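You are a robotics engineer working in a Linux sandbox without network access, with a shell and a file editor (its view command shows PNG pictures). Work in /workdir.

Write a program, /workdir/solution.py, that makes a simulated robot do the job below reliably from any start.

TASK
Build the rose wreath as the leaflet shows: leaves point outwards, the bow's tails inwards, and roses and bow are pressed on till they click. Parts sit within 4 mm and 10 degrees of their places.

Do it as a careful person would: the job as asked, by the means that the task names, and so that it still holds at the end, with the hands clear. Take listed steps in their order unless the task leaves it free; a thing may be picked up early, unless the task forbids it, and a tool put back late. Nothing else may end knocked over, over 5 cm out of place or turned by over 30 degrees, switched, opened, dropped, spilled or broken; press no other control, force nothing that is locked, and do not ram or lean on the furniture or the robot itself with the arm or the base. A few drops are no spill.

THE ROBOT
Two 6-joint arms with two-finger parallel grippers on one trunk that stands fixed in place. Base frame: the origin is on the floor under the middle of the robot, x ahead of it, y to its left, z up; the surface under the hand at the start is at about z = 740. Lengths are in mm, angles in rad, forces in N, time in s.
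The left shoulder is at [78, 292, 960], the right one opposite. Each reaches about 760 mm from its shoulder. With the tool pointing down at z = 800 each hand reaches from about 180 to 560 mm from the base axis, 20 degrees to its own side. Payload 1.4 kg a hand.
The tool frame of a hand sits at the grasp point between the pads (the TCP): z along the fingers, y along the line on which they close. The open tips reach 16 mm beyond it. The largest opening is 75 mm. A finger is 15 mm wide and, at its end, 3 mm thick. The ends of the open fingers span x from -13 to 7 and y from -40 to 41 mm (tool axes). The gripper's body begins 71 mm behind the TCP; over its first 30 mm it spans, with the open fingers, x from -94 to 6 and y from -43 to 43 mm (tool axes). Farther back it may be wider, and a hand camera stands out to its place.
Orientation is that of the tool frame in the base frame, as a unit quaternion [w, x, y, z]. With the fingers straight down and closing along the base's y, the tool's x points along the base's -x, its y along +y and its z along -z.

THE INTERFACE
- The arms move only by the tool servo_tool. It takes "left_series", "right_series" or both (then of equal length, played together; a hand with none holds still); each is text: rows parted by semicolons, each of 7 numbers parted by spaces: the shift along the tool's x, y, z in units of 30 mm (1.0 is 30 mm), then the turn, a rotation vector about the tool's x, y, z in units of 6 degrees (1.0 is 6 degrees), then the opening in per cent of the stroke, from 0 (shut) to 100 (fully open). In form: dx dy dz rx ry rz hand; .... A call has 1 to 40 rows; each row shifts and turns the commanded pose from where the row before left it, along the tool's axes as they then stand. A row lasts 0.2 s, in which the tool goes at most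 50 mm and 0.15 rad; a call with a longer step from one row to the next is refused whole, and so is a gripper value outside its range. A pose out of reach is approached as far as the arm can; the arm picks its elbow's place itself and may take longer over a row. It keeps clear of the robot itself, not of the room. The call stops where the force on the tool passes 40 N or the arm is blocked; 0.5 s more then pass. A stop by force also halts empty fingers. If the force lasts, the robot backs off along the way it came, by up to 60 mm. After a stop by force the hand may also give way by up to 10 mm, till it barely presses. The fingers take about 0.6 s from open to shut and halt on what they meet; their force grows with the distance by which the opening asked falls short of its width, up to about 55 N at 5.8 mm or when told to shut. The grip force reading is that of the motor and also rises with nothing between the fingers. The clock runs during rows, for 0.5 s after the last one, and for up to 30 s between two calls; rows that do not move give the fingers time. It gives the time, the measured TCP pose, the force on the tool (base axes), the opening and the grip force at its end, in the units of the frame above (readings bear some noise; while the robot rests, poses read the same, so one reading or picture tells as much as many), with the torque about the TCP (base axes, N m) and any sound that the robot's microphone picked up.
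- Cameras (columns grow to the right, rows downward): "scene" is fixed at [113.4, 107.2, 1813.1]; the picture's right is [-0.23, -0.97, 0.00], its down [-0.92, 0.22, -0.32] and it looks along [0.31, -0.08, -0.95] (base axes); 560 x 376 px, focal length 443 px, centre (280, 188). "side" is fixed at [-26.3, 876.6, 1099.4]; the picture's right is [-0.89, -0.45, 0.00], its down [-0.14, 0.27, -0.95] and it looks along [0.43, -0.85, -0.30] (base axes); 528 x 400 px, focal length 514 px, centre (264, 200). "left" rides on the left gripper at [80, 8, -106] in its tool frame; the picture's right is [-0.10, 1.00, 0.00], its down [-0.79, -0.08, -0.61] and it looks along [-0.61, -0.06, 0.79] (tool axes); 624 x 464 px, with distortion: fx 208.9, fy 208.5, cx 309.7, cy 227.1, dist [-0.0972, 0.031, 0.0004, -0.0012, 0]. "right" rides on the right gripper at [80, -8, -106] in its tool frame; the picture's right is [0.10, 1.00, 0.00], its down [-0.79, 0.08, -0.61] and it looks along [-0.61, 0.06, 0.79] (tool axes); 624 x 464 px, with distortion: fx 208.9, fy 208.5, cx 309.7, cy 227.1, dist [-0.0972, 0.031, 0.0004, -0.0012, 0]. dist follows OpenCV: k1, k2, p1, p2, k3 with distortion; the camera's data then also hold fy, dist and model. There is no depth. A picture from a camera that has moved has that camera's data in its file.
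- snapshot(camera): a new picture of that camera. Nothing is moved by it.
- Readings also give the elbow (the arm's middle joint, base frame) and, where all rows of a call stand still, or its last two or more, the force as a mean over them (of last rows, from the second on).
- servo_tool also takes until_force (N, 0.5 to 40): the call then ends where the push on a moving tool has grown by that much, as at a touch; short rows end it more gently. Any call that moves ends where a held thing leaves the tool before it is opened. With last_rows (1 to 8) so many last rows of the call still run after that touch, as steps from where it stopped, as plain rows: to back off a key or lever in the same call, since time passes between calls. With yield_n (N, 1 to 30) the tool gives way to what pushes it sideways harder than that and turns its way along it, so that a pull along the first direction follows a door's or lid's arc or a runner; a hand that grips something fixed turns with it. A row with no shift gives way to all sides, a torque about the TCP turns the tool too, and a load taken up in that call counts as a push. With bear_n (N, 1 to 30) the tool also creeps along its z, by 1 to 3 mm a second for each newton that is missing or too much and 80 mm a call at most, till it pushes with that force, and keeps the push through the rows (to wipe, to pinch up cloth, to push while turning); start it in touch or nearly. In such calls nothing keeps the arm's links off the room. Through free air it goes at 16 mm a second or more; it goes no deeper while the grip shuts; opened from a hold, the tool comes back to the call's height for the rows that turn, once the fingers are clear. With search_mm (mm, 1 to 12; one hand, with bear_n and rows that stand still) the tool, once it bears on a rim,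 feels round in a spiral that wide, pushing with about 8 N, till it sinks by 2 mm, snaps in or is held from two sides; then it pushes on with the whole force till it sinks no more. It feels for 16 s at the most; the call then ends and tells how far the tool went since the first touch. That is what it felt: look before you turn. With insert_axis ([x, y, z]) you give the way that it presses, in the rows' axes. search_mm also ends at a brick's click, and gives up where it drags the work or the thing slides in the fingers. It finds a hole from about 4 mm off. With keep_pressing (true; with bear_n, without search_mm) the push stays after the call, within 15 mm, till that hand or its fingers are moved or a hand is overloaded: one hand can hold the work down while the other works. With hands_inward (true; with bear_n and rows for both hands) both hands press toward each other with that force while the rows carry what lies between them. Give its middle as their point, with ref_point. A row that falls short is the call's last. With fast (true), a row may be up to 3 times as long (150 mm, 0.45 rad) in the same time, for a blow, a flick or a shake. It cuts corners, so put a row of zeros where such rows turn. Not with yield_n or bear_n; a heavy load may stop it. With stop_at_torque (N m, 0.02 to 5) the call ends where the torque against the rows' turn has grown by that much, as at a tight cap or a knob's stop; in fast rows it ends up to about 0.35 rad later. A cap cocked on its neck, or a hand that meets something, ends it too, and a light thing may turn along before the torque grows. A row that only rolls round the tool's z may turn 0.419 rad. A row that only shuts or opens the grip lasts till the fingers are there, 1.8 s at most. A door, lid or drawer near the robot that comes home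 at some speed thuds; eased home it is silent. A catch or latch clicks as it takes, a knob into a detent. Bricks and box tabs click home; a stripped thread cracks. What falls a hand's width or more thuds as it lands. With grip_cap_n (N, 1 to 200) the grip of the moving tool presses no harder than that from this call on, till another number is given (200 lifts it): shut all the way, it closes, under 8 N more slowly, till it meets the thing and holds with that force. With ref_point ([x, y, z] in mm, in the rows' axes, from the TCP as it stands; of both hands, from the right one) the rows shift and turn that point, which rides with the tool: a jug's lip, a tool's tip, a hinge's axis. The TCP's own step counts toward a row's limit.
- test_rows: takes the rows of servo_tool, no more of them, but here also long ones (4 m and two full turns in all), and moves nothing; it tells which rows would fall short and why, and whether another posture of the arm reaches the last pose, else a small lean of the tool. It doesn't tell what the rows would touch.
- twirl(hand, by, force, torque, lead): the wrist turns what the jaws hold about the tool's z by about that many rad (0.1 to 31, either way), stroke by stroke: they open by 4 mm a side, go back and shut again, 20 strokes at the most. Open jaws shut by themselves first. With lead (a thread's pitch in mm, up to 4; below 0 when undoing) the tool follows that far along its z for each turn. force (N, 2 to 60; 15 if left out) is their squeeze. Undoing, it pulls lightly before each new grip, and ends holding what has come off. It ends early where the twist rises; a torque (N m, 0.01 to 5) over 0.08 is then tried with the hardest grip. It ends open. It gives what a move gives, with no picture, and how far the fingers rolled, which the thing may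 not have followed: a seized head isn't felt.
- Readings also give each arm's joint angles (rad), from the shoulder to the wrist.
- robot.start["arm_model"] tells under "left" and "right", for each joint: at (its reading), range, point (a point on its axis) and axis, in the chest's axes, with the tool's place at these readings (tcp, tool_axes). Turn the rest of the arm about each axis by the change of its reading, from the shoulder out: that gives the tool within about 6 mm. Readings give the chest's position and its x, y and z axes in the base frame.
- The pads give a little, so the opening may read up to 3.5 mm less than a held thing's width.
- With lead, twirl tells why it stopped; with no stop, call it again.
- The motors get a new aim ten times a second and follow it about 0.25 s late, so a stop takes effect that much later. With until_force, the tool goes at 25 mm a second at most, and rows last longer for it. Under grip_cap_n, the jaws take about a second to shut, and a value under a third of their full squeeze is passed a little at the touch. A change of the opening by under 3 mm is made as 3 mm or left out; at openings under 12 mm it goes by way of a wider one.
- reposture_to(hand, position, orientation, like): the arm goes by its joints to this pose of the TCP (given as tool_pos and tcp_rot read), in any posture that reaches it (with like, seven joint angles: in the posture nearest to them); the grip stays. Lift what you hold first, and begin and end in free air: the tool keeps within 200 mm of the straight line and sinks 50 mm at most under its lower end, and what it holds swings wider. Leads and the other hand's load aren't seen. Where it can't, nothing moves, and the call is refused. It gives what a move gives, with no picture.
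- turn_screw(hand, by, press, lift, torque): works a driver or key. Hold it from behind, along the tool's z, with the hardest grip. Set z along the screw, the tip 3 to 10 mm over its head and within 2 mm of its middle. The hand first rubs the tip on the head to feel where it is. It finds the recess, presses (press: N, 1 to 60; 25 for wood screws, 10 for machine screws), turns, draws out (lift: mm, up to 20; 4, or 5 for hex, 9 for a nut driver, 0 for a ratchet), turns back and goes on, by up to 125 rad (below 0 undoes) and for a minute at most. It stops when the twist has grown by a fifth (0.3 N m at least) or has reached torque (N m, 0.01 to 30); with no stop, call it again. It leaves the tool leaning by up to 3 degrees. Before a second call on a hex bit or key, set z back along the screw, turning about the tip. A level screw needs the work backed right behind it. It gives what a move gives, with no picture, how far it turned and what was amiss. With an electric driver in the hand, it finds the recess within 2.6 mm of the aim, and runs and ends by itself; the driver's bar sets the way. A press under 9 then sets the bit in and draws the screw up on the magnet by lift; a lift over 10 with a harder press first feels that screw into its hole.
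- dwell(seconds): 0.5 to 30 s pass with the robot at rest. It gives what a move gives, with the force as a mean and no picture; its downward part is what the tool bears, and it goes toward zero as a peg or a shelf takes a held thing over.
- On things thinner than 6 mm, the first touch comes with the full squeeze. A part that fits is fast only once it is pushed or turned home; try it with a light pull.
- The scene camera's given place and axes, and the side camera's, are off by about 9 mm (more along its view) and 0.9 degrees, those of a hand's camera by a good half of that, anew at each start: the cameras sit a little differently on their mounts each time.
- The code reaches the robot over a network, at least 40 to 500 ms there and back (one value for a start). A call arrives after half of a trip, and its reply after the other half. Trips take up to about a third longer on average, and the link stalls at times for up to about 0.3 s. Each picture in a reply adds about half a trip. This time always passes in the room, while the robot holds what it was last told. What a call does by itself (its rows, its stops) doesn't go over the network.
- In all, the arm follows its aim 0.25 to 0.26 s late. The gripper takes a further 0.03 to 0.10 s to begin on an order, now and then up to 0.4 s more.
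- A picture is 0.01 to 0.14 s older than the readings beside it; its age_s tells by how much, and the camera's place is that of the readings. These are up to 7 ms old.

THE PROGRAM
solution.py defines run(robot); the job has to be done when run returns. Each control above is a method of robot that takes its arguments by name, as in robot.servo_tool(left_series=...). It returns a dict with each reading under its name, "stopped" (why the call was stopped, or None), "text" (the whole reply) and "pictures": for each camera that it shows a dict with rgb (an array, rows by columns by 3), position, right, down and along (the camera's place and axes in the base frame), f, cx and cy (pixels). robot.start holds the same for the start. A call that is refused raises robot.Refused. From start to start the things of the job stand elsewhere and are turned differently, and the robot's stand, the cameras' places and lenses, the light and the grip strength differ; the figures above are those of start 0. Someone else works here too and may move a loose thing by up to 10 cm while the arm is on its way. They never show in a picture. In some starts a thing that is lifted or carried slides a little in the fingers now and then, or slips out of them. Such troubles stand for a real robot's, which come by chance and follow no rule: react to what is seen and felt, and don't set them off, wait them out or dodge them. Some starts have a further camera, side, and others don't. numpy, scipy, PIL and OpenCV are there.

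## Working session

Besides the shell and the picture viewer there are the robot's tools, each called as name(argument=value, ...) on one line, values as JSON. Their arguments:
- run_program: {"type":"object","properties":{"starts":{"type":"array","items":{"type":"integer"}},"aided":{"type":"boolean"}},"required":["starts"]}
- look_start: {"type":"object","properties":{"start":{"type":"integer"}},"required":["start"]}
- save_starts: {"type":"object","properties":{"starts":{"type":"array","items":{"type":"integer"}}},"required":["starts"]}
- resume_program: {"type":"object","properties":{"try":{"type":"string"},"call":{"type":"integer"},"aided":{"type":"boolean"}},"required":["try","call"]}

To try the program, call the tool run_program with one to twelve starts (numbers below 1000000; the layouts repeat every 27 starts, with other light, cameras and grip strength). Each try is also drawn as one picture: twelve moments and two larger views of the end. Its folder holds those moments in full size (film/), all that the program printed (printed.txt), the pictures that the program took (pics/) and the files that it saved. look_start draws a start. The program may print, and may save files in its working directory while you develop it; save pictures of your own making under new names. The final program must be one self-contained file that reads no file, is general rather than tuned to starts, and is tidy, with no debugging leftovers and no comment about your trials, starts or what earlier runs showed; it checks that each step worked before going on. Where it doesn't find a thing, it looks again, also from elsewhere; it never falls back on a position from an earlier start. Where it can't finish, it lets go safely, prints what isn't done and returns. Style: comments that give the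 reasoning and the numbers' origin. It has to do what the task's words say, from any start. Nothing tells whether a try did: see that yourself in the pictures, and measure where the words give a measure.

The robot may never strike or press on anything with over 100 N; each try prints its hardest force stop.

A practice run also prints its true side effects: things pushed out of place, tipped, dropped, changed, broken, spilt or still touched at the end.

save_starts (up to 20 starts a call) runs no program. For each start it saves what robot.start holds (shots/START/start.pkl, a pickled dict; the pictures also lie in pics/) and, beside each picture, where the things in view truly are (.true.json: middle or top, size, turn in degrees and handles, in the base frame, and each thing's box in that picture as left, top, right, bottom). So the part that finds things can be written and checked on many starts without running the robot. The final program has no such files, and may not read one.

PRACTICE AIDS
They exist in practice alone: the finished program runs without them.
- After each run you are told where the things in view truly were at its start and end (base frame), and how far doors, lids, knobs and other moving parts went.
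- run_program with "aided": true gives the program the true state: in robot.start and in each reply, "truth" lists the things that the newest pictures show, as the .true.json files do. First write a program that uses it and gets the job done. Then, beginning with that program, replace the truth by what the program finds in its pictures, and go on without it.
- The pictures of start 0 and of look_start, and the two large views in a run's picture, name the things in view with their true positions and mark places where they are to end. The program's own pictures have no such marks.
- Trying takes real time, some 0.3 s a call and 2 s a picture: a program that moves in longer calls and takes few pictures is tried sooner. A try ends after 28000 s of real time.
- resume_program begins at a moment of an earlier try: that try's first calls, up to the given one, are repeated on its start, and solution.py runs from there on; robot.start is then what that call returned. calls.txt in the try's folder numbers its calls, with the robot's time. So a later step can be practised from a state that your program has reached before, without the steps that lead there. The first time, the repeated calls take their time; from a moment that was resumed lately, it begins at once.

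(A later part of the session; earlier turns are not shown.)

```bash
cd /workdir && wc -l src/* && ls runs | tail -8 && ls runs/043_start0/state*.pkl
```

```text
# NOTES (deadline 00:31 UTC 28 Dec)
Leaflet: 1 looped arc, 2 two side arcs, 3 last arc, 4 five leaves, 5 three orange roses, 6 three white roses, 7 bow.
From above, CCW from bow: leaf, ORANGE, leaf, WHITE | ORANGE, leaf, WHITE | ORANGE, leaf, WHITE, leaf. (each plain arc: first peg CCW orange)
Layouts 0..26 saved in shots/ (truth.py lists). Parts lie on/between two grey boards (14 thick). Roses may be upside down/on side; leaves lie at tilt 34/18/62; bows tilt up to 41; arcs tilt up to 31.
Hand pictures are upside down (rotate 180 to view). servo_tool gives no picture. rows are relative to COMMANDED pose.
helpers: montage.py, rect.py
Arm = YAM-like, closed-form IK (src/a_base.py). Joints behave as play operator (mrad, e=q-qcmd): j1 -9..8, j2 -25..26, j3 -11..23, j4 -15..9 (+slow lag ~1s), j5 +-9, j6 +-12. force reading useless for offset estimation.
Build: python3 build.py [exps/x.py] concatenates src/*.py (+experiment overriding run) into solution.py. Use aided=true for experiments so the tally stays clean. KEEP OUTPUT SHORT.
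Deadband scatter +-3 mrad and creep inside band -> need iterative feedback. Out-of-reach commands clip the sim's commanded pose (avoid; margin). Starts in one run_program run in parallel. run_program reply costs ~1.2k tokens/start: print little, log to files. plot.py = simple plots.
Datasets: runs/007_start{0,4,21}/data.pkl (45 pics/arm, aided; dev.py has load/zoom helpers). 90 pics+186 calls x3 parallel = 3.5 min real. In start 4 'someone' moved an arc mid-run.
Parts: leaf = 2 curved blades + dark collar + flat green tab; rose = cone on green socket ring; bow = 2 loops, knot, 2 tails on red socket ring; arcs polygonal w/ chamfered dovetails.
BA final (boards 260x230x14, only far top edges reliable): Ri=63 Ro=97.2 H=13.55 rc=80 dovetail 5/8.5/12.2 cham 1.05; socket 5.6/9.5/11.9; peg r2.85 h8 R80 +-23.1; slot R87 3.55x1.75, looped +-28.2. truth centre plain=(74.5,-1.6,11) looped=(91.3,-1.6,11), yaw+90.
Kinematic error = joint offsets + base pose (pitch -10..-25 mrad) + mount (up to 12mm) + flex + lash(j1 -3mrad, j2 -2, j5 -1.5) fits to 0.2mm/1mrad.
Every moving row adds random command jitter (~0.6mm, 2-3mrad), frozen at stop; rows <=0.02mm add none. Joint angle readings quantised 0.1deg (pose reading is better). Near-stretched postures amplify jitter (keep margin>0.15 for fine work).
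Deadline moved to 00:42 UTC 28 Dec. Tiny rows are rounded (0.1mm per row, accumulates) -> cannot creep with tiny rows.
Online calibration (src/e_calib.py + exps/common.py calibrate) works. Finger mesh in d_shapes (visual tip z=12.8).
34 7
res 0.162 4672 tw=2.93(0.08) tt=1.21(0.31) tl=11.31(0.28) cw=3.43(0.08) ct=1.46(0.08) ch=8.50(0.01) x0=-1.07(0.23) y0=1.66(0.26) z0=7.49(0.39) phi=0.32(0.01) L=48.16(0.37) h1=27.25(5.77) h2=-16.24(5.87) h3=1.59(4.37) W=9.39(0.07) pw=0.85(0.01) qw=0.83(0.03) fold=0.14(0.17) fold2=-0.04(0.25) r0=-0.01(0.01) r1=0.04(0.06) bend=-1.00(0.14)
   187 src/a_base.py
   191 src/b_arm.py
   309 src/c_vision.py
   134 src/d_shapes.py
   128 src/e_calib.py
   105 src/f_space.py
   178 src/fa_find.py
   198 src/g_grasps.py
   258 src/h_bench.py
   135 src/i_wreath.py
   176 src/j_fitting.py
   239 src/k_build.py
  2238 total
036_start2
037_start0
038_start0
039_start0
040_start0
041_start0
042_start0
043_start0
runs/043_start0/state1014.pkl
runs/043_start0/state1031.pkl
runs/043_start0/state1060.pkl
runs/043_start0/state1085.pkl
runs/043_start0/state1119.pkl
runs/043_start0/state540.pkl
runs/043_start0/state597.pkl
runs/043_start0/state623.pkl
runs/043_start0/state632.pkl
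runs/043_start0/state649.pkl
runs/043_start0/state848.pkl
runs/043_start0/state857.pkl
runs/043_start0/state878.pkl
runs/043_start0/state956.pkl
runs/043_start0/state961.pkl
runs/043_start0/state984.pkl
```

```bash
cd /workdir && cat src/a_base.py src/b_arm.py
```

```text
import contextlib
import copy
import functools
import itertools
import re

import cv2
import numpy as np
from scipy.linalg import block_diag
from scipy.spatial.transform import Rotation

def say(*a): pass  #DEV
def mark(*a, **k): pass  #DEV
def note(*a): pass  #DEV
def checkpoint(*a): pass  #DEV
# Lengths are in mm and angles in rad; a pose is a 4x4 matrix.
DEG = np.pi / 180
UP = np.array([0.0, 0.0, 1.0])
TABLE, BOARD_TOP = 740.0, 754.0
TOOL_DOWN = np.diag([-1.0, 1.0, -1.0])  # fingers straight down, closing along the base's y


# ---------------------------------------------------------------- geometry

def rot(vector):
    return cv2.Rodrigues(np.asarray(vector, float))[0]


def rotvec(R):
    return Rotation.from_matrix(R).as_rotvec()


def rot_x(angle):
    return rot([angle, 0, 0])


def rot_y(angle):
    return rot([0, angle, 0])


def rot_z(angle):
    return rot([0, 0, angle])


def pose(R=None, p=(0, 0, 0)):
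    T = np.eye(4)
    if R is not None:
        T[:3, :3] = R
    T[:3, 3] = p
    return T


def inv(T):
    return pose(T[:3, :3].T, -T[:3, :3].T @ T[:3, 3])


def apply(T, points):
    return np.asarray(points, float) @ T[:3, :3].T + T[:3, 3]


def shifted(T, offset):
    return pose(T[:3, :3], T[:3, 3] + offset)


def unit(v):
    return v / np.maximum(np.linalg.norm(v, axis=-1, keepdims=True), 1e-9)


def wrap(angle):
    return (angle + np.pi) % (2 * np.pi) - np.pi


def gap(A, B):
    """Distance and angle between two poses."""
    return np.linalg.norm(A[:3, 3] - B[:3, 3]), np.linalg.norm(rotvec(A[:3, :3].T @ B[:3, :3]))


def nudge(T, move, pivot):
    """Turn a pose about a pivot by move[3:], then shift it by move[:3]."""
    R = rot(move[3:])
    return pose(R, pivot - R @ pivot + move[:3]) @ T


def twist(A, B, pivot):
    """The move that nudges A into B."""
    D = B @ inv(A)
    return np.r_[apply(D, pivot) - pivot, rotvec(D[:3, :3])]


def screws(axes, points, pivot):
    """The moves at a pivot that unit turns about some axes make, as columns."""
    return np.vstack([np.cross(axes, pivot - points).T, np.transpose(axes)])


def freedoms(T, pivot):
    """The moves at a pivot that unit shifts along, and unit turns about, a frame's own axes make."""
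    return np.hstack([np.vstack([T[:3, :3], np.zeros((3, 3))]), screws(T[:3, :3].T, T[:3, 3], pivot)])


def small(move):
    return pose(rot(move[3:]), move[:3])


def heading_of(T):
    return np.arctan2(T[1, 0], T[0, 0])


def between(A, B, share):
    turn = rot(rotvec(B[:3, :3] @ A[:3, :3].T) * share)
    return pose(turn @ A[:3, :3], A[:3, 3] + share * (B[:3, 3] - A[:3, 3]))


def line(A, B, step):
    """Poses from A (left out) to B, at most a step and 0.12 rad apart."""
    distance, angle = gap(A, B)
    count = int(max(distance / step, angle / 0.12)) + 1
    return np.array([between(A, B, (i + 1) / count) for i in range(count)])


class Kinematics:
    """One arm: a yaw joint, three parallel pitch joints, a sideways wrist joint and a roll."""

    JOINTS = [0, 1, 3, 4, 5, 6]  # the third of the seven readings is always zero
    SQUARE = np.array([0, 0, 1, 1, 1, 0]) * np.pi / 2  # arm straight ahead, tool straight down

    def __init__(self, model, chest):
        self.at = np.array(model["at"])[self.JOINTS]
        self.points = np.array(model["point"])[self.JOINTS] + chest
        self.axes = unit(np.array(model["axis"])[self.JOINTS])
        self.tool = pose(Rotation.from_matrix(np.array(model["tool_axes"]).T).as_matrix(), np.array(model["tcp"]) + chest)
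        self.low, self.high = np.array(model["range"])[self.JOINTS].T
        # Restate the arm in its square posture, in which the inverse has a closed form.
        tool, self.points, axes = self.chain(self.SQUARE)
        self.at, self.axes, self.tool = self.SQUARE, np.round(axes), pose(TOOL_DOWN, tool[:3, 3])
        self.signs = self.axes.sum(1)
        self.foot = self.points[0, :2]
        wrist = np.array([self.points[5, 0], self.foot[1], self.points[4, 2]])
        self.wrist_in_tool = apply(inv(self.tool), wrist)
        plane = np.c_[self.points[1:4, 0] - self.foot[0], self.points[1:4, 2]]
        self.shoulder = plane[0]
        self.links = np.array([plane[1] - plane[0], plane[2] - plane[1], [wrist[0] - self.foot[0], wrist[2]] - plane[2]])

    def chain(self, q):
        """The tool's pose, and a point on and the direction of each joint's axis."""
        T, points, axes = np.eye(4), [], []
        for point, axis, angle in zip(self.points, self.axes, q - self.at):
            points.append(apply(T, point))
            axes.append(T[:3, :3] @ axis)
            R = rot(axis * angle)
            T = T @ pose(R, point - R @ point)
        return T @ self.tool, np.array(points), np.array(axes)

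    def forward(self, q):
        return self.chain(q)[0]

    def jacobian(self, q):
        T, points, axes = self.chain(q)
        return screws(axes, points, T[:3, 3])

    def inverse(self, T):
        """Joint angles for one pose or a stack of them; where it is too short, the arm is stretched out."""
        R, p = T[..., :3, :3], T[..., :3, 3]
        wrist = p + R @ self.wrist_in_tool
        dx, dy = wrist[..., 0] - self.foot[0], wrist[..., 1] - self.foot[1]
        azimuth = np.arctan2(dy, dx)
        c, s = np.cos(azimuth)[..., None], np.sin(azimuth)[..., None]
        M = R @ TOOL_DOWN
        row_x, row_y, row_z = c * M[..., 0, :] + s * M[..., 1, :], c * M[..., 1, :] - s * M[..., 0, :], M[..., 2, :]
        lean = -np.arcsin(np.clip(row_y[..., 2], -1, 1))
        pitch = np.arctan2(row_x[..., 2], row_z[..., 2])
        roll = np.arctan2(row_y[..., 0], row_y[..., 1])
        lengths = np.linalg.norm(self.links, axis=1)
        rests = np.arctan2(self.links[:, 0], self.links[:, 1])
        out = np.hypot(dx, dy) - lengths[2] * np.sin(rests[2] + pitch) - self.shoulder[0]
        up = wrist[..., 2] - lengths[2] * np.cos(rests[2] + pitch) - self.shoulder[1]
        bend = np.arccos(np.clip((out ** 2 + up ** 2 - lengths[0] ** 2 - lengths[1] ** 2) / (2 * lengths[0] * lengths[1]), -1, 1))
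        upper = np.arctan2(out, up) - np.arctan2(lengths[1] * np.sin(bend), lengths[0] + lengths[1] * np.cos(bend))
        first, second = upper - rests[0], bend - rests[1] + rests[0]
        return np.stack([azimuth, first, second, pitch - first - second, lean, roll], -1) * self.signs + self.at

    def margin(self, q):
        """How far the joints are from their stops, and the elbow from 0.3 rad short of stretched out."""
        stretched = self.at[2] - np.arctan2(*self.links[1]) + np.arctan2(*self.links[0])
        return np.minimum(np.minimum(q - self.low, self.high - q).min(-1), (q[..., 2] - stretched - 0.3) / 2)

    def reaches(self, q):
        return self.margin(q).min() > -0.11
# ---------------------------------------------------------------- the arms

class Trouble(Exception):
    """A step did not work; it is begun again from a fresh look."""


class Arm:
    """One arm: where its tool truly is, and how to bring it to a place in spite of the friction in its joints."""

    # A joint only starts once its command leads by enough to break its friction, so it rests within a band
    # round the command.  Half widths and middles (reading minus command), from slow to-and-fro steps.
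    BAND = np.array([7.5, 23.0, 14.0, 11.0, 11.0, 10.0]) / 1000
    BIAS = np.array([0.0, 0.0, 4.0, 0.0, 0.0, 0.0]) / 1000
    STIFFNESS = np.array([80.0, 80, 80, 20, 10, 10])  # N m per rad, from the torques read while pressing
    STILL = np.array([0.7, 0.7, 1.0, 1.5, 2.0, 4.0]) / 1000  # smaller joint moves (0.3 mm at the tool) are left out
    # The errors of the readings, as usual value and spread: six numbers each for the joints' zeros, their backlash
    # and their sag per metre of lever, and for the seats of the shoulder and of the camera.
    USUAL = np.r_[np.zeros(6), -0.003, -0.002, -0.0005, -0.0005, -0.0013, -0.0008, np.zeros(18)]
    SPREAD = np.r_[[0.04] * 6, [0.0007] * 6, 1e-6, 0.02, 0.05, 0.05, 0.02, 1e-6,
                   4, 3, 4, 0.006, 0.018, 0.006, 5, 5, 6, 0.007, 0.007, 0.007]

    def __init__(self, robot, side):
        self.robot, self.side, self.sign = robot, side, 1 if side == "left" else -1
        self.kin = Kinematics(robot.start["arm_model"][side], np.array(robot.start["chest position"]))
        self.shoulder = pose(None, [*self.kin.foot, self.kin.shoulder[1]])
        self.errors = self.USUAL.copy()
        self.slack = np.zeros(6)  # the side of its backlash on which each joint lies, -1 to 1
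        self.opening = 100.0
        self.load = self.hold = self.grasp = None  # the part in the fingers, its pose in the tool frame, and the grasp's number
        self.dropped = self.clicked = False
        self.parking = pose(rot_z(0.9 * self.sign) @ TOOL_DOWN, [200, 520 * self.sign, 930])  # out of the scene camera's way
        self.q = None
        self.take(robot.start)
        self.command = self.read
        self.mount = inv(self.read) @ camera_pose(robot.start["pictures"][side])

    # ---- where it is

    def take(self, reply):
        self.reply = reply
        w, x, y, z = reply[self.side + "_tcp_rot"]
        self.note(pose(Rotation.from_quat([x, y, z, w]).as_matrix(), reply[self.side + "_tool_pos"]))
        self.width = reply[self.side + "_width"]
        self.force = np.array(reply.get(self.side + "_mean force", reply[self.side + "_ft_force"]))  #DEV
        self.clicked |= bool(re.search("snap|click", str(reply.get("heard"))))

    def note(self, read):
        q = self.kin.inverse(read)
        if self.q is not None:
            self.slack = np.clip(self.slack + (q - self.q) / 0.004, -1, 1)
        self.read, self.q = read, q

    def seat(self):
        return self.shoulder @ small(self.errors[18:24]) @ inv(self.shoulder)

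    def bends(self, q, slack):
        """What each of the joints' 18 errors is multiplied by."""
        return np.array([np.ones(6), slack, self.kin.jacobian(q)[2] / 1000])

    def bend(self, q, slack):
        return (self.bends(q, slack) * self.errors[:18].reshape(3, 6)).sum(0)

    @property
    def tool(self):
        return self.seat() @ self.kin.forward(self.q + self.bend(self.q, self.slack))

    @property
    def eye(self):
        """The camera in the tool frame."""
        return self.mount @ small(self.errors[24:])

    def camera(self, q, slack):
        """The camera's true pose at these readings, and its move for a unit of each error."""
        bends, seat = self.bends(q, slack), self.seat()
        tool, points, axes = self.kin.chain(q + (bends * self.errors[:18].reshape(3, 6)).sum(0))
        T = seat @ tool @ self.eye
        joints = screws(axes @ seat[:3, :3].T, apply(seat, points), T[:3, 3])
        return T, np.hstack([*(joints * bends[:, None]), freedoms(self.shoulder, T[:3, 3]), freedoms(T, T[:3, 3])])

    def posture(self, T):
        """Readings at which the tool truly has this pose (or these poses), without the backlash."""
        q = self.kin.inverse(inv(self.seat()) @ T)
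        return q - self.bend(np.reshape(q, (-1, 6))[-1], np.zeros(6))

    def room(self, T):
        return self.kin.margin(self.posture(T))

    # ---- moving

    def send(self, poses):
        """Play commanded poses, cut into rows within the limits of 50 mm and 0.15 rad."""
        rows = [self.command]
        for T in poses:
            start = rows[-1]
            distance, angle = gap(start, T)
            count = int(max(distance / 48, angle / 0.145)) + 1
            rows += [between(start, T, (i + 1) / count) for i in range(count)]
        for begin in range(1, len(rows), 40):
            series = []
            for T in rows[begin:begin + 40]:
                step = inv(self.command) @ T
                move = np.r_[step[:3, 3].round(1), rotvec(step[:3, :3]).round(3)]  # the robot keeps no finer steps
                series.append(" ".join(f"{x:.6f}" for x in [*move[:3] / 30, *move[3:] / (6 * DEG), self.opening]))
                self.command = self.command @ small(move)
            self.take(self.robot.servo_tool(**{self.side + "_series": "; ".join(series)}))
            if self.reply["stopped"]:
                self.stopped(rows[begin - 1:])

    def stopped(self, rows):
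        """After a stop the command is the measured pose, or lies on that row's line as far along as the tool got."""
        why, self.command = self.reply["stopped"], self.read
        told = re.search(r"row (\d+)", why)
        if told and "measured" not in why:
            start, end = rows[min(int(told[1]), len(rows) - 1) - 1:][:2]
            way = unit(end[:3, 3] - start[:3, 3])
            self.command = shifted(start, way * ((self.read - start)[:3, 3] @ way))
        self.dropped |= "left the tool" in why
        raise Trouble(why)

    def follow(self, path, lead=1.0, rest=2, touching=False):
        """Run through postures, each joint's command leading by its friction band."""
        if not self.kin.reaches(path[-1]):
            raise Trouble("a place is out of the %s arm's reach" % self.side)
        before = self.q
        held = np.clip(self.kin.inverse(self.command) - self.q + self.BIAS, -0.7 * self.BAND, 0.7 * self.BAND)
        poses, way, run = [], np.zeros(6), np.zeros(6)
        for q in path:
            moves = np.abs(q - before) > self.STILL
            turned = moves & (np.sign(q - before) != way)
            way = np.where(moves, np.sign(q - before), way)
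            run = np.where(turned, 0, run) + np.where(moves, np.abs(q - before), 0)
            before = np.where(moves, q, before)
            poses.append(self.kin.forward(before - self.BIAS + np.where(way == 0, held, lead * way * self.BAND)))
        self.send(poses + poses[-1:] * rest)
        # The command is not reported.  A joint that has run rests at the edge of its band, which shows it.
        aim = self.kin.inverse(self.command)
        miss = self.q - self.BIAS + way * self.BAND - aim
        self.command = self.kin.forward(aim + np.where(run > 0.03, np.where(np.abs(miss) > 0.015, 0.7, 0.25) * miss, 0) * (not touching))

    def go(self, T, within=None, step=40.0, touching=False):
        """Move along a straight line; with a tolerance, stop a little short and then settle."""
        if within is None or not self.near(T, 4):
            path = self.posture(line(self.tool, T, step))
            self.follow(path - self.errors[6:12] * np.sign(path[-1] - self.q), 1.0 if within is None else 0.85, touching=touching)
        if within is not None:
            self.settle(T, within)

    def near(self, T, within):
        distance, angle = gap(self.tool, T)
        return max(distance, 70 * angle) < within

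    def settle(self, T, within):
        """Nudge each joint's command till the tool is near enough; a joint that must turn back first crosses its band."""
        goal, moved = self.posture(T), np.ones(6, bool)
        for _ in range(10):
            if self.near(T, within) or not self.kin.reaches(goal):
                break
            miss = goal - self.q - self.errors[6:12] * self.slack
            if _ > 5: say("      settle", (miss * 1000).round(), ((self.kin.inverse(self.command) - self.q + self.BIAS) * 1000).round(), self.force)  #DEV
            lead = self.kin.inverse(self.command) - self.q + self.BIAS
            way, before = np.sign(miss), self.q
            pushed = np.maximum(way * lead + np.abs(miss) * 0.8 + np.where(moved, 0, 0.12 * self.BAND), 0.6 * self.BAND + 0.6 * np.abs(miss))
            wanted = np.abs(miss) > self.STILL * within * 1.2
            lead = np.where(wanted, way * np.minimum(pushed, 1.7 * self.BAND + np.abs(miss)), np.clip(lead, -0.7 * self.BAND, 0.7 * self.BAND))
            aim = self.kin.forward(self.q - self.BIAS + lead)
            self.send([between(self.command, aim, 0.7)] + [aim] * 3)
            moved = ~wanted | (way * (self.q - before) > 0.3 * np.abs(miss))

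    def swing(self, T):
        """Move with all joints turning evenly, which never leaves their ranges."""
        goal = self.posture(T)
        count = int(np.abs((goal - self.q) * [1, 1, 1, 0.8, 0.6, 0.6]).max() / 0.07) + 1
        self.follow(np.linspace(self.q, goal, count + 1)[1:])

    def grip(self, width):
        self.opening = np.clip(width / 0.75, 0, 100)
        self.send([self.command] * 5)

    def strain(self, point, force):
        """How far each joint's command has to lie past its place for the hand to push on a point with a force."""
        read, joints, axes = self.kin.chain(self.q)
        return force @ screws(axes, joints, apply(read @ inv(self.tool), point))[:3] / 1000 / self.STIFFNESS

    def press(self, point, forces):
        """Push a point of the held part straight down, harder and harder, till it clicks; strained so, the wrist does not tilt."""
        rest, strain = self.q, self.strain(point, -UP)
        for force in forces:
            if not self.clicked:
                self.send([self.kin.forward(rest + force * strain)] * 5)
                say('      press', force, self.force.round(1), ((self.q - rest) * 1000).round(), self.reply.get("heard"))  #DEV
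        self.send([self.kin.forward(rest)] * 4)
```

```bash
cd /workdir && cat src/c_vision.py
```

```text
# ---------------------------------------------------------------- pictures

PAINTS = ("green", "red", "orange", "white")


def ramp(x, zero, one):
    return np.clip((x - zero) / (one - zero), 0, 1)


def camera_pose(picture):
    axes = np.array([picture["right"], picture["down"], picture["along"]]).T
    return pose(Rotation.from_matrix(axes).as_matrix(), picture["position"])


def sample(image, pixels):
    """An image's values between its pixels."""
    flat = np.reshape(pixels, (-1, 2)).astype(np.float32)
    width = min(max(len(flat), 1), 4096)
    padded = np.resize(flat, (len(flat) // width + 1, width, 2))
    values = cv2.remap(image, padded, None, cv2.INTER_LINEAR, borderMode=cv2.BORDER_REPLICATE)
    return values.reshape(-1, *image.shape[2:])[:len(flat)].reshape(np.shape(pixels)[:-1] + image.shape[2:]).astype(np.float32)


class View:
    """One picture, the pose of its camera, and how much each pixel looks like each material."""

    def __init__(self, picture, T=None, wood=(0.19, -0.33), board=0.63):
        self.picture, self.rgb = picture, picture["rgb"]
        self.size = np.array(self.rgb.shape[1::-1])
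        self.focal = np.array([picture["f"], picture.get("fy", picture["f"])])
        self.centre = np.array([picture["cx"], picture["cy"]])
        self.dist = np.array(picture.get("dist", [0] * 5), float)
        self.T = camera_pose(picture) if T is None else T
        self.hidden = np.zeros(self.rgb.shape[:2], np.uint8)
        # Log colour ratios do not change with brightness; the bare table top sets their zero, which removes the cast.
        log = np.log(cv2.GaussianBlur(self.rgb.astype(np.float32), (0, 0), 0.6) + 5)
        red, blue, light = log[..., 0] - log[..., 1], log[..., 2] - log[..., 1], log[..., 1]
        table = (red > 0.04) & (red < 0.4) & (red - blue > 0.3) & (blue > -0.75) & (light > 4.2)
        self.wood = (np.median(red[table]), np.median(blue[table])) if table.mean() > 0.03 else wood
        self.tint = (np.dstack([red - self.wood[0], blue - self.wood[1], light]) * 4096).astype(np.int16)
        self.board = board  # how much bluer than the table a board is
        self.paints = {}

    def like(self, names, pixels):
        """For each material named, how much these pixels look like it, from 0 to 1."""
        red, blue, light = np.moveaxis(sample(self.tint, pixels) / 4096, -1, 0)
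        rules = {
            "green": lambda: ramp(red + 0.45 * np.clip(blue, 0, 1), -0.12, -0.36),
            "orange": lambda: ramp(red, 0.15, 0.45) * ramp(blue, -0.1, -0.5),
            "red": lambda: ramp(red, 0.3, 0.7) * ramp(blue, -0.1, 0.15),
            "grey": lambda: ramp(blue, 0.12, 0.26) * ramp(np.abs(red + 0.2), 0.3, 0.17) * ramp(light, 3.3, 3.9),
            "white": lambda: rules["grey"]() * ramp(blue - red - self.board, -0.025, -0.07),
            "wood": lambda: ramp(np.hypot(red, blue), 0.22, 0.12),
            "brass": lambda: ramp(red - blue, -0.25, 0.3),
            # The rest only serve to find edges along a row of pixels.
            "black": lambda: -light,
            "greens": lambda: rules["green"]() * (1 + ramp(red, -0.7, -1.15)),  # a leaf's is deeper than an arc's
            "dark": lambda: ramp(light - light.max(-1, keepdims=True), -0.25, -0.7),
            "any": lambda: np.stack([(blue - red) / 0.16, light / 0.9, red / 0.5], -1)}
        return [rules[name]() for name in names]

    def board_tints(self, points):
        """How much bluer than the table the grey at these points is."""
        pixels, seen = self.sees(points)
        red, blue, _ = sample(self.tint, pixels).T / 4096
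        return (blue - red)[seen & (self.like(["grey"], pixels)[0] > 0.9)]

    def paint(self, name):
        """The same for the whole picture, from 0 to 255."""
        if name not in self.paints:
            self.paints[name] = (255 * self.like([name], np.indices(self.size).T)[0]).astype(np.uint8)
        return self.paints[name]

    def pixels(self, local):
        """Pixels of points given in the camera's own frame."""
        xy = local[..., :2] / np.maximum(local[..., 2:], 1.0)
        x, y = xy[..., 0], xy[..., 1]
        r2 = np.minimum(x * x + y * y, 6.0)
        k1, k2, p1, p2, _ = self.dist
        bent = xy * (1 + r2 * (k1 + k2 * r2))[..., None]
        bent += np.stack([2 * p1 * x * y + p2 * (r2 + 2 * x * x), p1 * (r2 + 2 * y * y) + 2 * p2 * x * y], -1)
        return bent * self.focal + self.centre

    def project(self, points):
        return self.pixels((np.asarray(points, float) - self.T[:3, 3]) @ self.T[:3, :3])

    def rays(self, pixels):
        K = np.array([[self.focal[0], 0, self.centre[0]], [0, self.focal[1], self.centre[1]], [0, 0, 1]])
        xy = cv2.undistortPointsIter(np.reshape(pixels, (-1, 1, 2)).astype(float), K, self.dist, None, None,
                                     (cv2.TERM_CRITERIA_COUNT, 20, 0))[:, 0]
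        return unit(np.c_[xy, np.ones(len(xy))] @ self.T[:3, :3].T)

    def on_plane(self, pixels, height):
        rays = self.rays(pixels)
        return self.T[:3, 3] + rays * ((height - self.T[2, 3]) / np.minimum(rays[:, 2:], -1e-3))

    def inside(self, pixels, border=2):
        return ((pixels > border) & (pixels < self.size - 1 - border)).all(-1)

    def shows(self, pixels, border=2):
        return self.inside(pixels, border) & (sample(self.hidden, pixels) == 0)

    def sees(self, points):
        """The pixels of points, and whether the picture shows them."""
        local = (np.asarray(points, np.float32) - self.T[:3, 3].astype(np.float32)) @ self.T[:3, :3].astype(np.float32)
        pixels = self.pixels(local)
        return pixels, self.shows(pixels) & (local[..., 2] > 20)

    def behind(self, things):
        """A copy in which these shapes, each with its pose, count as hidden."""
        view, cover = copy.copy(self), np.zeros_like(self.hidden)
        for shape, T in things:
            shape.draw(self, T, cover, value=255)
        view.hidden = self.hidden | cv2.dilate(cover, cv2.getStructuringElement(cv2.MORPH_ELLIPSE, (5, 5)))
        return view


def thin(points, spacing):
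    return points[np.unique(np.round(points / spacing), axis=0, return_index=True)[1]]


class Shape:
    """A rigid thing as triangle meshes, each of one material, from which its outline in any view follows."""

    def __init__(self, pieces, spacing=2.0):
        self.materials = sorted({material for material, _, _ in pieces})
        self.convex = len(pieces) == 1
        offsets = np.cumsum([0] + [len(points) for _, points, _ in pieces])
        self.vertices = np.vstack([points for _, points, _ in pieces]).astype(float)
        self.faces = np.vstack([np.array(faces) + offset for (_, _, faces), offset in zip(pieces, offsets)])
        self.face_material = np.concatenate([[self.materials.index(m)] * len(faces) for m, _, faces in pieces])
        self.inlaid = np.isin(np.array(self.materials)[self.face_material], ["brass", "dark"])  # always seen on top
        self.painted = np.isin(np.array(self.materials)[self.face_material], PAINTS)
        corners = self.vertices[self.faces]
        self.middles = corners.mean(1)
        self.normals = unit(np.cross(corners[:, 1] - corners[:, 0], corners[:, 2] - corners[:, 0]))
        sides = {}
        for face, triangle in enumerate(self.faces):
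            for a, b in zip(triangle, np.roll(triangle, 1)):
                sides.setdefault((min(a, b), max(a, b)), []).append(face)
        marks = []  # points along every edge that can be an outline: an open border or a fold
        for (a, b), faces in sides.items():
            if len(faces) == 1 or self.normals[faces[0]] @ self.normals[faces[1]] < 0.9999:
                count = max(1, round(np.linalg.norm(self.vertices[a] - self.vertices[b]) / spacing))
                marks += [(a, b, (i + 0.5) / count, faces[0], faces[-1]) for i in range(count)]
        a, b, share, first, second = (np.array(column) for column in zip(*marks))
        along = self.vertices[b] - self.vertices[a]
        self.abs = a, b, share  #DEV
        self.marks, self.mark_faces = self.vertices[a] + along * share[:, None], np.c_[first, second]
        self.tangents = unit(along)
        self.lengths = np.linalg.norm(along, axis=1) / np.maximum(1, np.round(np.linalg.norm(along, axis=1) / spacing))
        self.middle = (self.vertices.min(0) + self.vertices.max(0)) / 2

    def surface(self):
        """Points about 1.5 mm apart all over the faces."""
        points = [self.vertices]
        for a, b, c in self.vertices[self.faces]:
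            count = int(max(np.linalg.norm(b - a), np.linalg.norm(c - a))) + 1
            u, v = np.mgrid[:count + 1, :count + 1].reshape(2, -1, 1) / count
            points.append((a + u * (b - a) + v * (c - a))[(u + v)[:, 0] < 1.001])
        return thin(np.vstack(points), 1.5)

    def sparse(self):
        return thin(self.surface, 5.0)

    def spots(self):
        """For each coloured material, points spread evenly over its faces."""
        a, b, c = self.vertices[self.faces].transpose(1, 0, 2)
        areas = np.linalg.norm(np.cross(b - a, c - a), axis=1) * self.painted
        faces = np.searchsorted(np.cumsum(areas), (np.arange(70) + 0.5) / 70 * areas.sum())
        points = np.einsum("nk,nki->ni", np.random.default_rng(0).dirichlet([0.7] * 3, 70), self.vertices[self.faces[faces]])
        return {self.materials[m]: points[self.face_material[faces] == m] for m in np.unique(self.face_material[faces])}

    def draw(self, view, T, image, corner=(0, 0), scale=1.0, value=None):
        """Paint the shape, far faces first; a pixel gets its material's number, counted from 1."""
        local = apply(inv(view.T) @ T, self.vertices)
        pixels = np.clip((view.pixels(local) - corner) * scale * 16, -1e5, 1e5).round().astype(np.int32)[self.faces]
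        depth = np.linalg.norm(local, axis=1)[self.faces].mean(1)
        order = np.argsort(self.inlaid * 1000.0 - depth)
        for face in order[(local[:, 2] > 5)[self.faces[order]].all(1)]:
            cv2.fillConvexPoly(image, pixels[face], value or int(self.face_material[face]) + 1, cv2.LINE_8, 4)
        return image

    def outline(self, view, T):
        """Visible outline marks: their numbers, pixels, outward normals and materials."""
        to_camera = inv(view.T) @ T
        eye = inv(to_camera)[:3, 3]
        facing = (((eye - self.middles) * self.normals).sum(1) > 0)[self.mark_faces]
        chosen = np.flatnonzero((facing[:, 0] != facing[:, 1]) | (self.mark_faces[:, 0] == self.mark_faces[:, 1]))
        local = apply(to_camera, self.marks[chosen])
        pixels = view.pixels(local)
        seen = view.inside(pixels) & (local[:, 2] > 15)
        chosen, local, pixels = chosen[seen], local[seen], pixels[seen]
        if not len(chosen):
            return chosen, pixels, pixels, chosen
        faces = self.mark_faces[chosen, 0]
        tangents = self.tangents[chosen]
        along = unit(view.pixels(local + 0.1 * tangents @ to_camera[:3, :3].T) - pixels)
        normals = along[:, ::-1] * [1, -1]
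        inward = unit(self.middles[faces] - self.marks[chosen]) @ to_camera[:3, :3].T
        normals *= -np.sign(((view.pixels(local + 0.1 * inward) - pixels) * normals).sum(1))[:, None]
        materials = self.face_material[faces]
        if self.convex:
            return chosen, pixels, normals, materials
        corner, scale = pixels.min(0) - 4, 3.0
        image = self.draw(view, T, np.zeros(((pixels.max(0) + 4 - corner) * scale).astype(int)[::-1], np.uint8), corner, scale)
        inner, outer = (image[tuple(((pixels + step * normals - corner) * scale).round().astype(int).T[::-1])] for step in (-0.4, 1.0))
        seen = (inner == materials + 1) & (outer != inner)
        return chosen[seen], pixels[seen], normals[seen], materials[seen]


def find_edges(view, material, pixels, normals, reach):
    """Along each normal, the offset in pixels at which the material ends, and how clearly it does."""
    steps = np.arange(-reach - 3, reach + 3.01, 0.5)
    lines = pixels[:, None] + steps[:, None] * normals[:, None]
    values, = view.like([{"white": "any", "green": "greens"}.get(material, material)], lines)  # white hardly differs from a board
    total = np.cumsum(np.concatenate([0 * values[:, :1], values], 1), 1)
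    inner, outer = (total[:, 6:-7] - total[:, :-13]) / 6, (total[:, 13:] - total[:, 7:-6]) / 6
    drop = inner - outer if values.ndim == 2 else np.minimum(np.linalg.norm(inner - outer, axis=2), 1.2) * 0.8
    best = np.argmax(drop * np.exp(-0.5 * (steps[6:-6] / reach) ** 2), 1)
    rows = np.arange(len(best))
    offset, clear = steps[6:-6][best], drop[rows, best]
    # The exact edge is where the colours just inside and just outside are mixed half and half.
    across = np.arange(-2.5, 2.51, 0.5)
    for _ in range(2):
        colours = sample(view.rgb, pixels[:, None] + (offset[:, None] + across)[..., None] * normals[:, None])
        outside, deep, near = colours[:, -3:].mean(1), colours[:, :3].mean(1), colours[:, 2:5].mean(1)
        inside = np.where((((near - outside) ** 2 - (deep - outside) ** 2).sum(1) > 0)[:, None], near, deep)  # a stem is only two pixels wide
        contrast = ((inside - outside) ** 2).sum(1)
        mix = ((colours - outside[:, None]) * (inside - outside)[:, None]).sum(2) / np.maximum(contrast, 1)[:, None]
        offset = offset + np.clip(np.clip(mix[:, 2:-2], -0.1, 1.1).sum(1) * 0.5 - 1.75, -1, 1)
    found = pixels + offset[:, None] * normals
    free = view.shows(found, 3) & view.shows(pixels)
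    return offset, ramp(clear, 0.2, 0.55) * ramp(np.sqrt(contrast), 6, 25) * free, free


def match(view, shape, T, reach):
    """Compare a shape's outline with a picture.

    Gives for each mark its place, the gradient (pixels per mm) of its move along the normal, the offset to the
    edge found, that edge's clearness, the mark's length in pixels and whether nothing hides it."""
    chosen, pixels, normals, materials = shape.outline(view, T)
    offsets, clear, free = np.zeros(len(chosen)), np.zeros(len(chosen)), np.zeros(len(chosen), bool)
    for number in np.unique(materials):
        own = materials == number
        offsets[own], clear[own], free[own] = find_edges(view, shape.materials[number], pixels[own], normals[own], reach)
    points = apply(T, shape.marks[chosen])
    moves = (view.project(points + 0.05 * np.eye(3)[:, None]) - pixels) / 0.05
    lengths = np.linalg.norm(np.einsum("kni,nk->ni", moves, shape.tangents[chosen] @ T[:3, :3].T), axis=1) * shape.lengths[chosen]
    shape.chosen = chosen  #DEV
    return points, (moves * normals).sum(2).T, offsets, clear, lengths, free


class Guess:
    """A shape's pose while it is being fitted, with the covariance of its move about a pivot away from the first guess."""

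    def __init__(self, shape, T, spread, views=(), pivot=None, trust=None):
        self.shape, self.T, self.first, self.stiffness = shape, T, T, np.linalg.inv(spread)
        self.pivot = apply(T, shape.middle) if pivot is None else pivot
        self.views, self.trust = [copy.copy(view) for view in views], trust
        self.met, self.shown = np.zeros((2, len(views)))  # outline in each picture, in pixels: on an edge, and in all

    @property
    def share(self):
        return self.met.sum() / max(self.shown.sum(), 10)


def fit(guesses, reaches, doubts=(), ties=()):
    """Move shapes till their outlines lie on the edges in their pictures, which all have in the same order.

    With doubts, one covariance for each picture, the cameras move too.  A tie is the numbers of two shapes with the same
    pivot, a frame on each and the covariance of the one in the other.  Gives what the pictures tell of the moves."""
    cameras = [Guess(None, view.T, doubt, pivot=view.T[:3, 3]) for view, doubt in zip(guesses[0].views, doubts)]
    unknowns = guesses + cameras
    places = np.arange(6 * len(unknowns)).reshape(-1, 6)
    for reach in reaches:
        told, g = np.zeros((places.size, places.size)), np.zeros(places.size)
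        for own, guess in zip(places, guesses):
            for number, view in enumerate(guess.views):
                points, moves, offsets, clear, lengths, free = match(view, guess.shape, guess.T, reach)
                lengths = np.minimum(lengths, 6) * (guess.trust(apply(inv(guess.T), points)) if guess.trust else 1)
                J, where = np.c_[moves, np.cross(points - guess.pivot, moves)], own
                if cameras:
                    J, where = np.c_[J, -moves, np.cross(moves, points - cameras[number].pivot)], np.r_[own, places[len(guesses) + number]]
                # Marks within some 20 pixels of each other err alike, hence the small weight of one pixel's length.
                weights = 0.05 * lengths * clear / ((reach / 4) ** 2 + offsets ** 2)
                told[np.ix_(where, where)] += J.T @ (J * weights[:, None])
                g[where] += J.T @ (weights * offsets)
                guess.met[number], guess.shown[number] = lengths * clear @ np.exp(-0.5 * offsets ** 2), lengths @ free
        for i, j, first, second, play in ties:
            A, B, pivot = guesses[i].T @ first, guesses[j].T @ second, guesses[i].pivot
            weight, J = np.linalg.inv(freedoms(A, pivot) @ play @ freedoms(A, pivot).T), np.zeros((6, places.size))
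            J[:, places[i]], J[:, places[j]] = np.eye(6), -np.eye(6)
            told, g = told + J.T @ weight @ J, g + J.T @ weight @ twist(A, B, pivot)
        g += np.concatenate([each.stiffness @ twist(each.T, each.first, each.pivot) for each in unknowns])
        for each, move in zip(unknowns, np.linalg.solve(told + block_diag(*(each.stiffness for each in unknowns)), g)[places]):
            each.T = nudge(each.T, move, each.pivot)
        for guess in guesses:
            for view, camera in zip(guess.views, cameras):
                view.T = camera.T
    return told


def loose(shift, turn):
    """A covariance from the spreads of shift and turn, each one number or three."""
    return np.diag(np.r_[np.ones(3) * shift, np.ones(3) * turn] ** 2)
```

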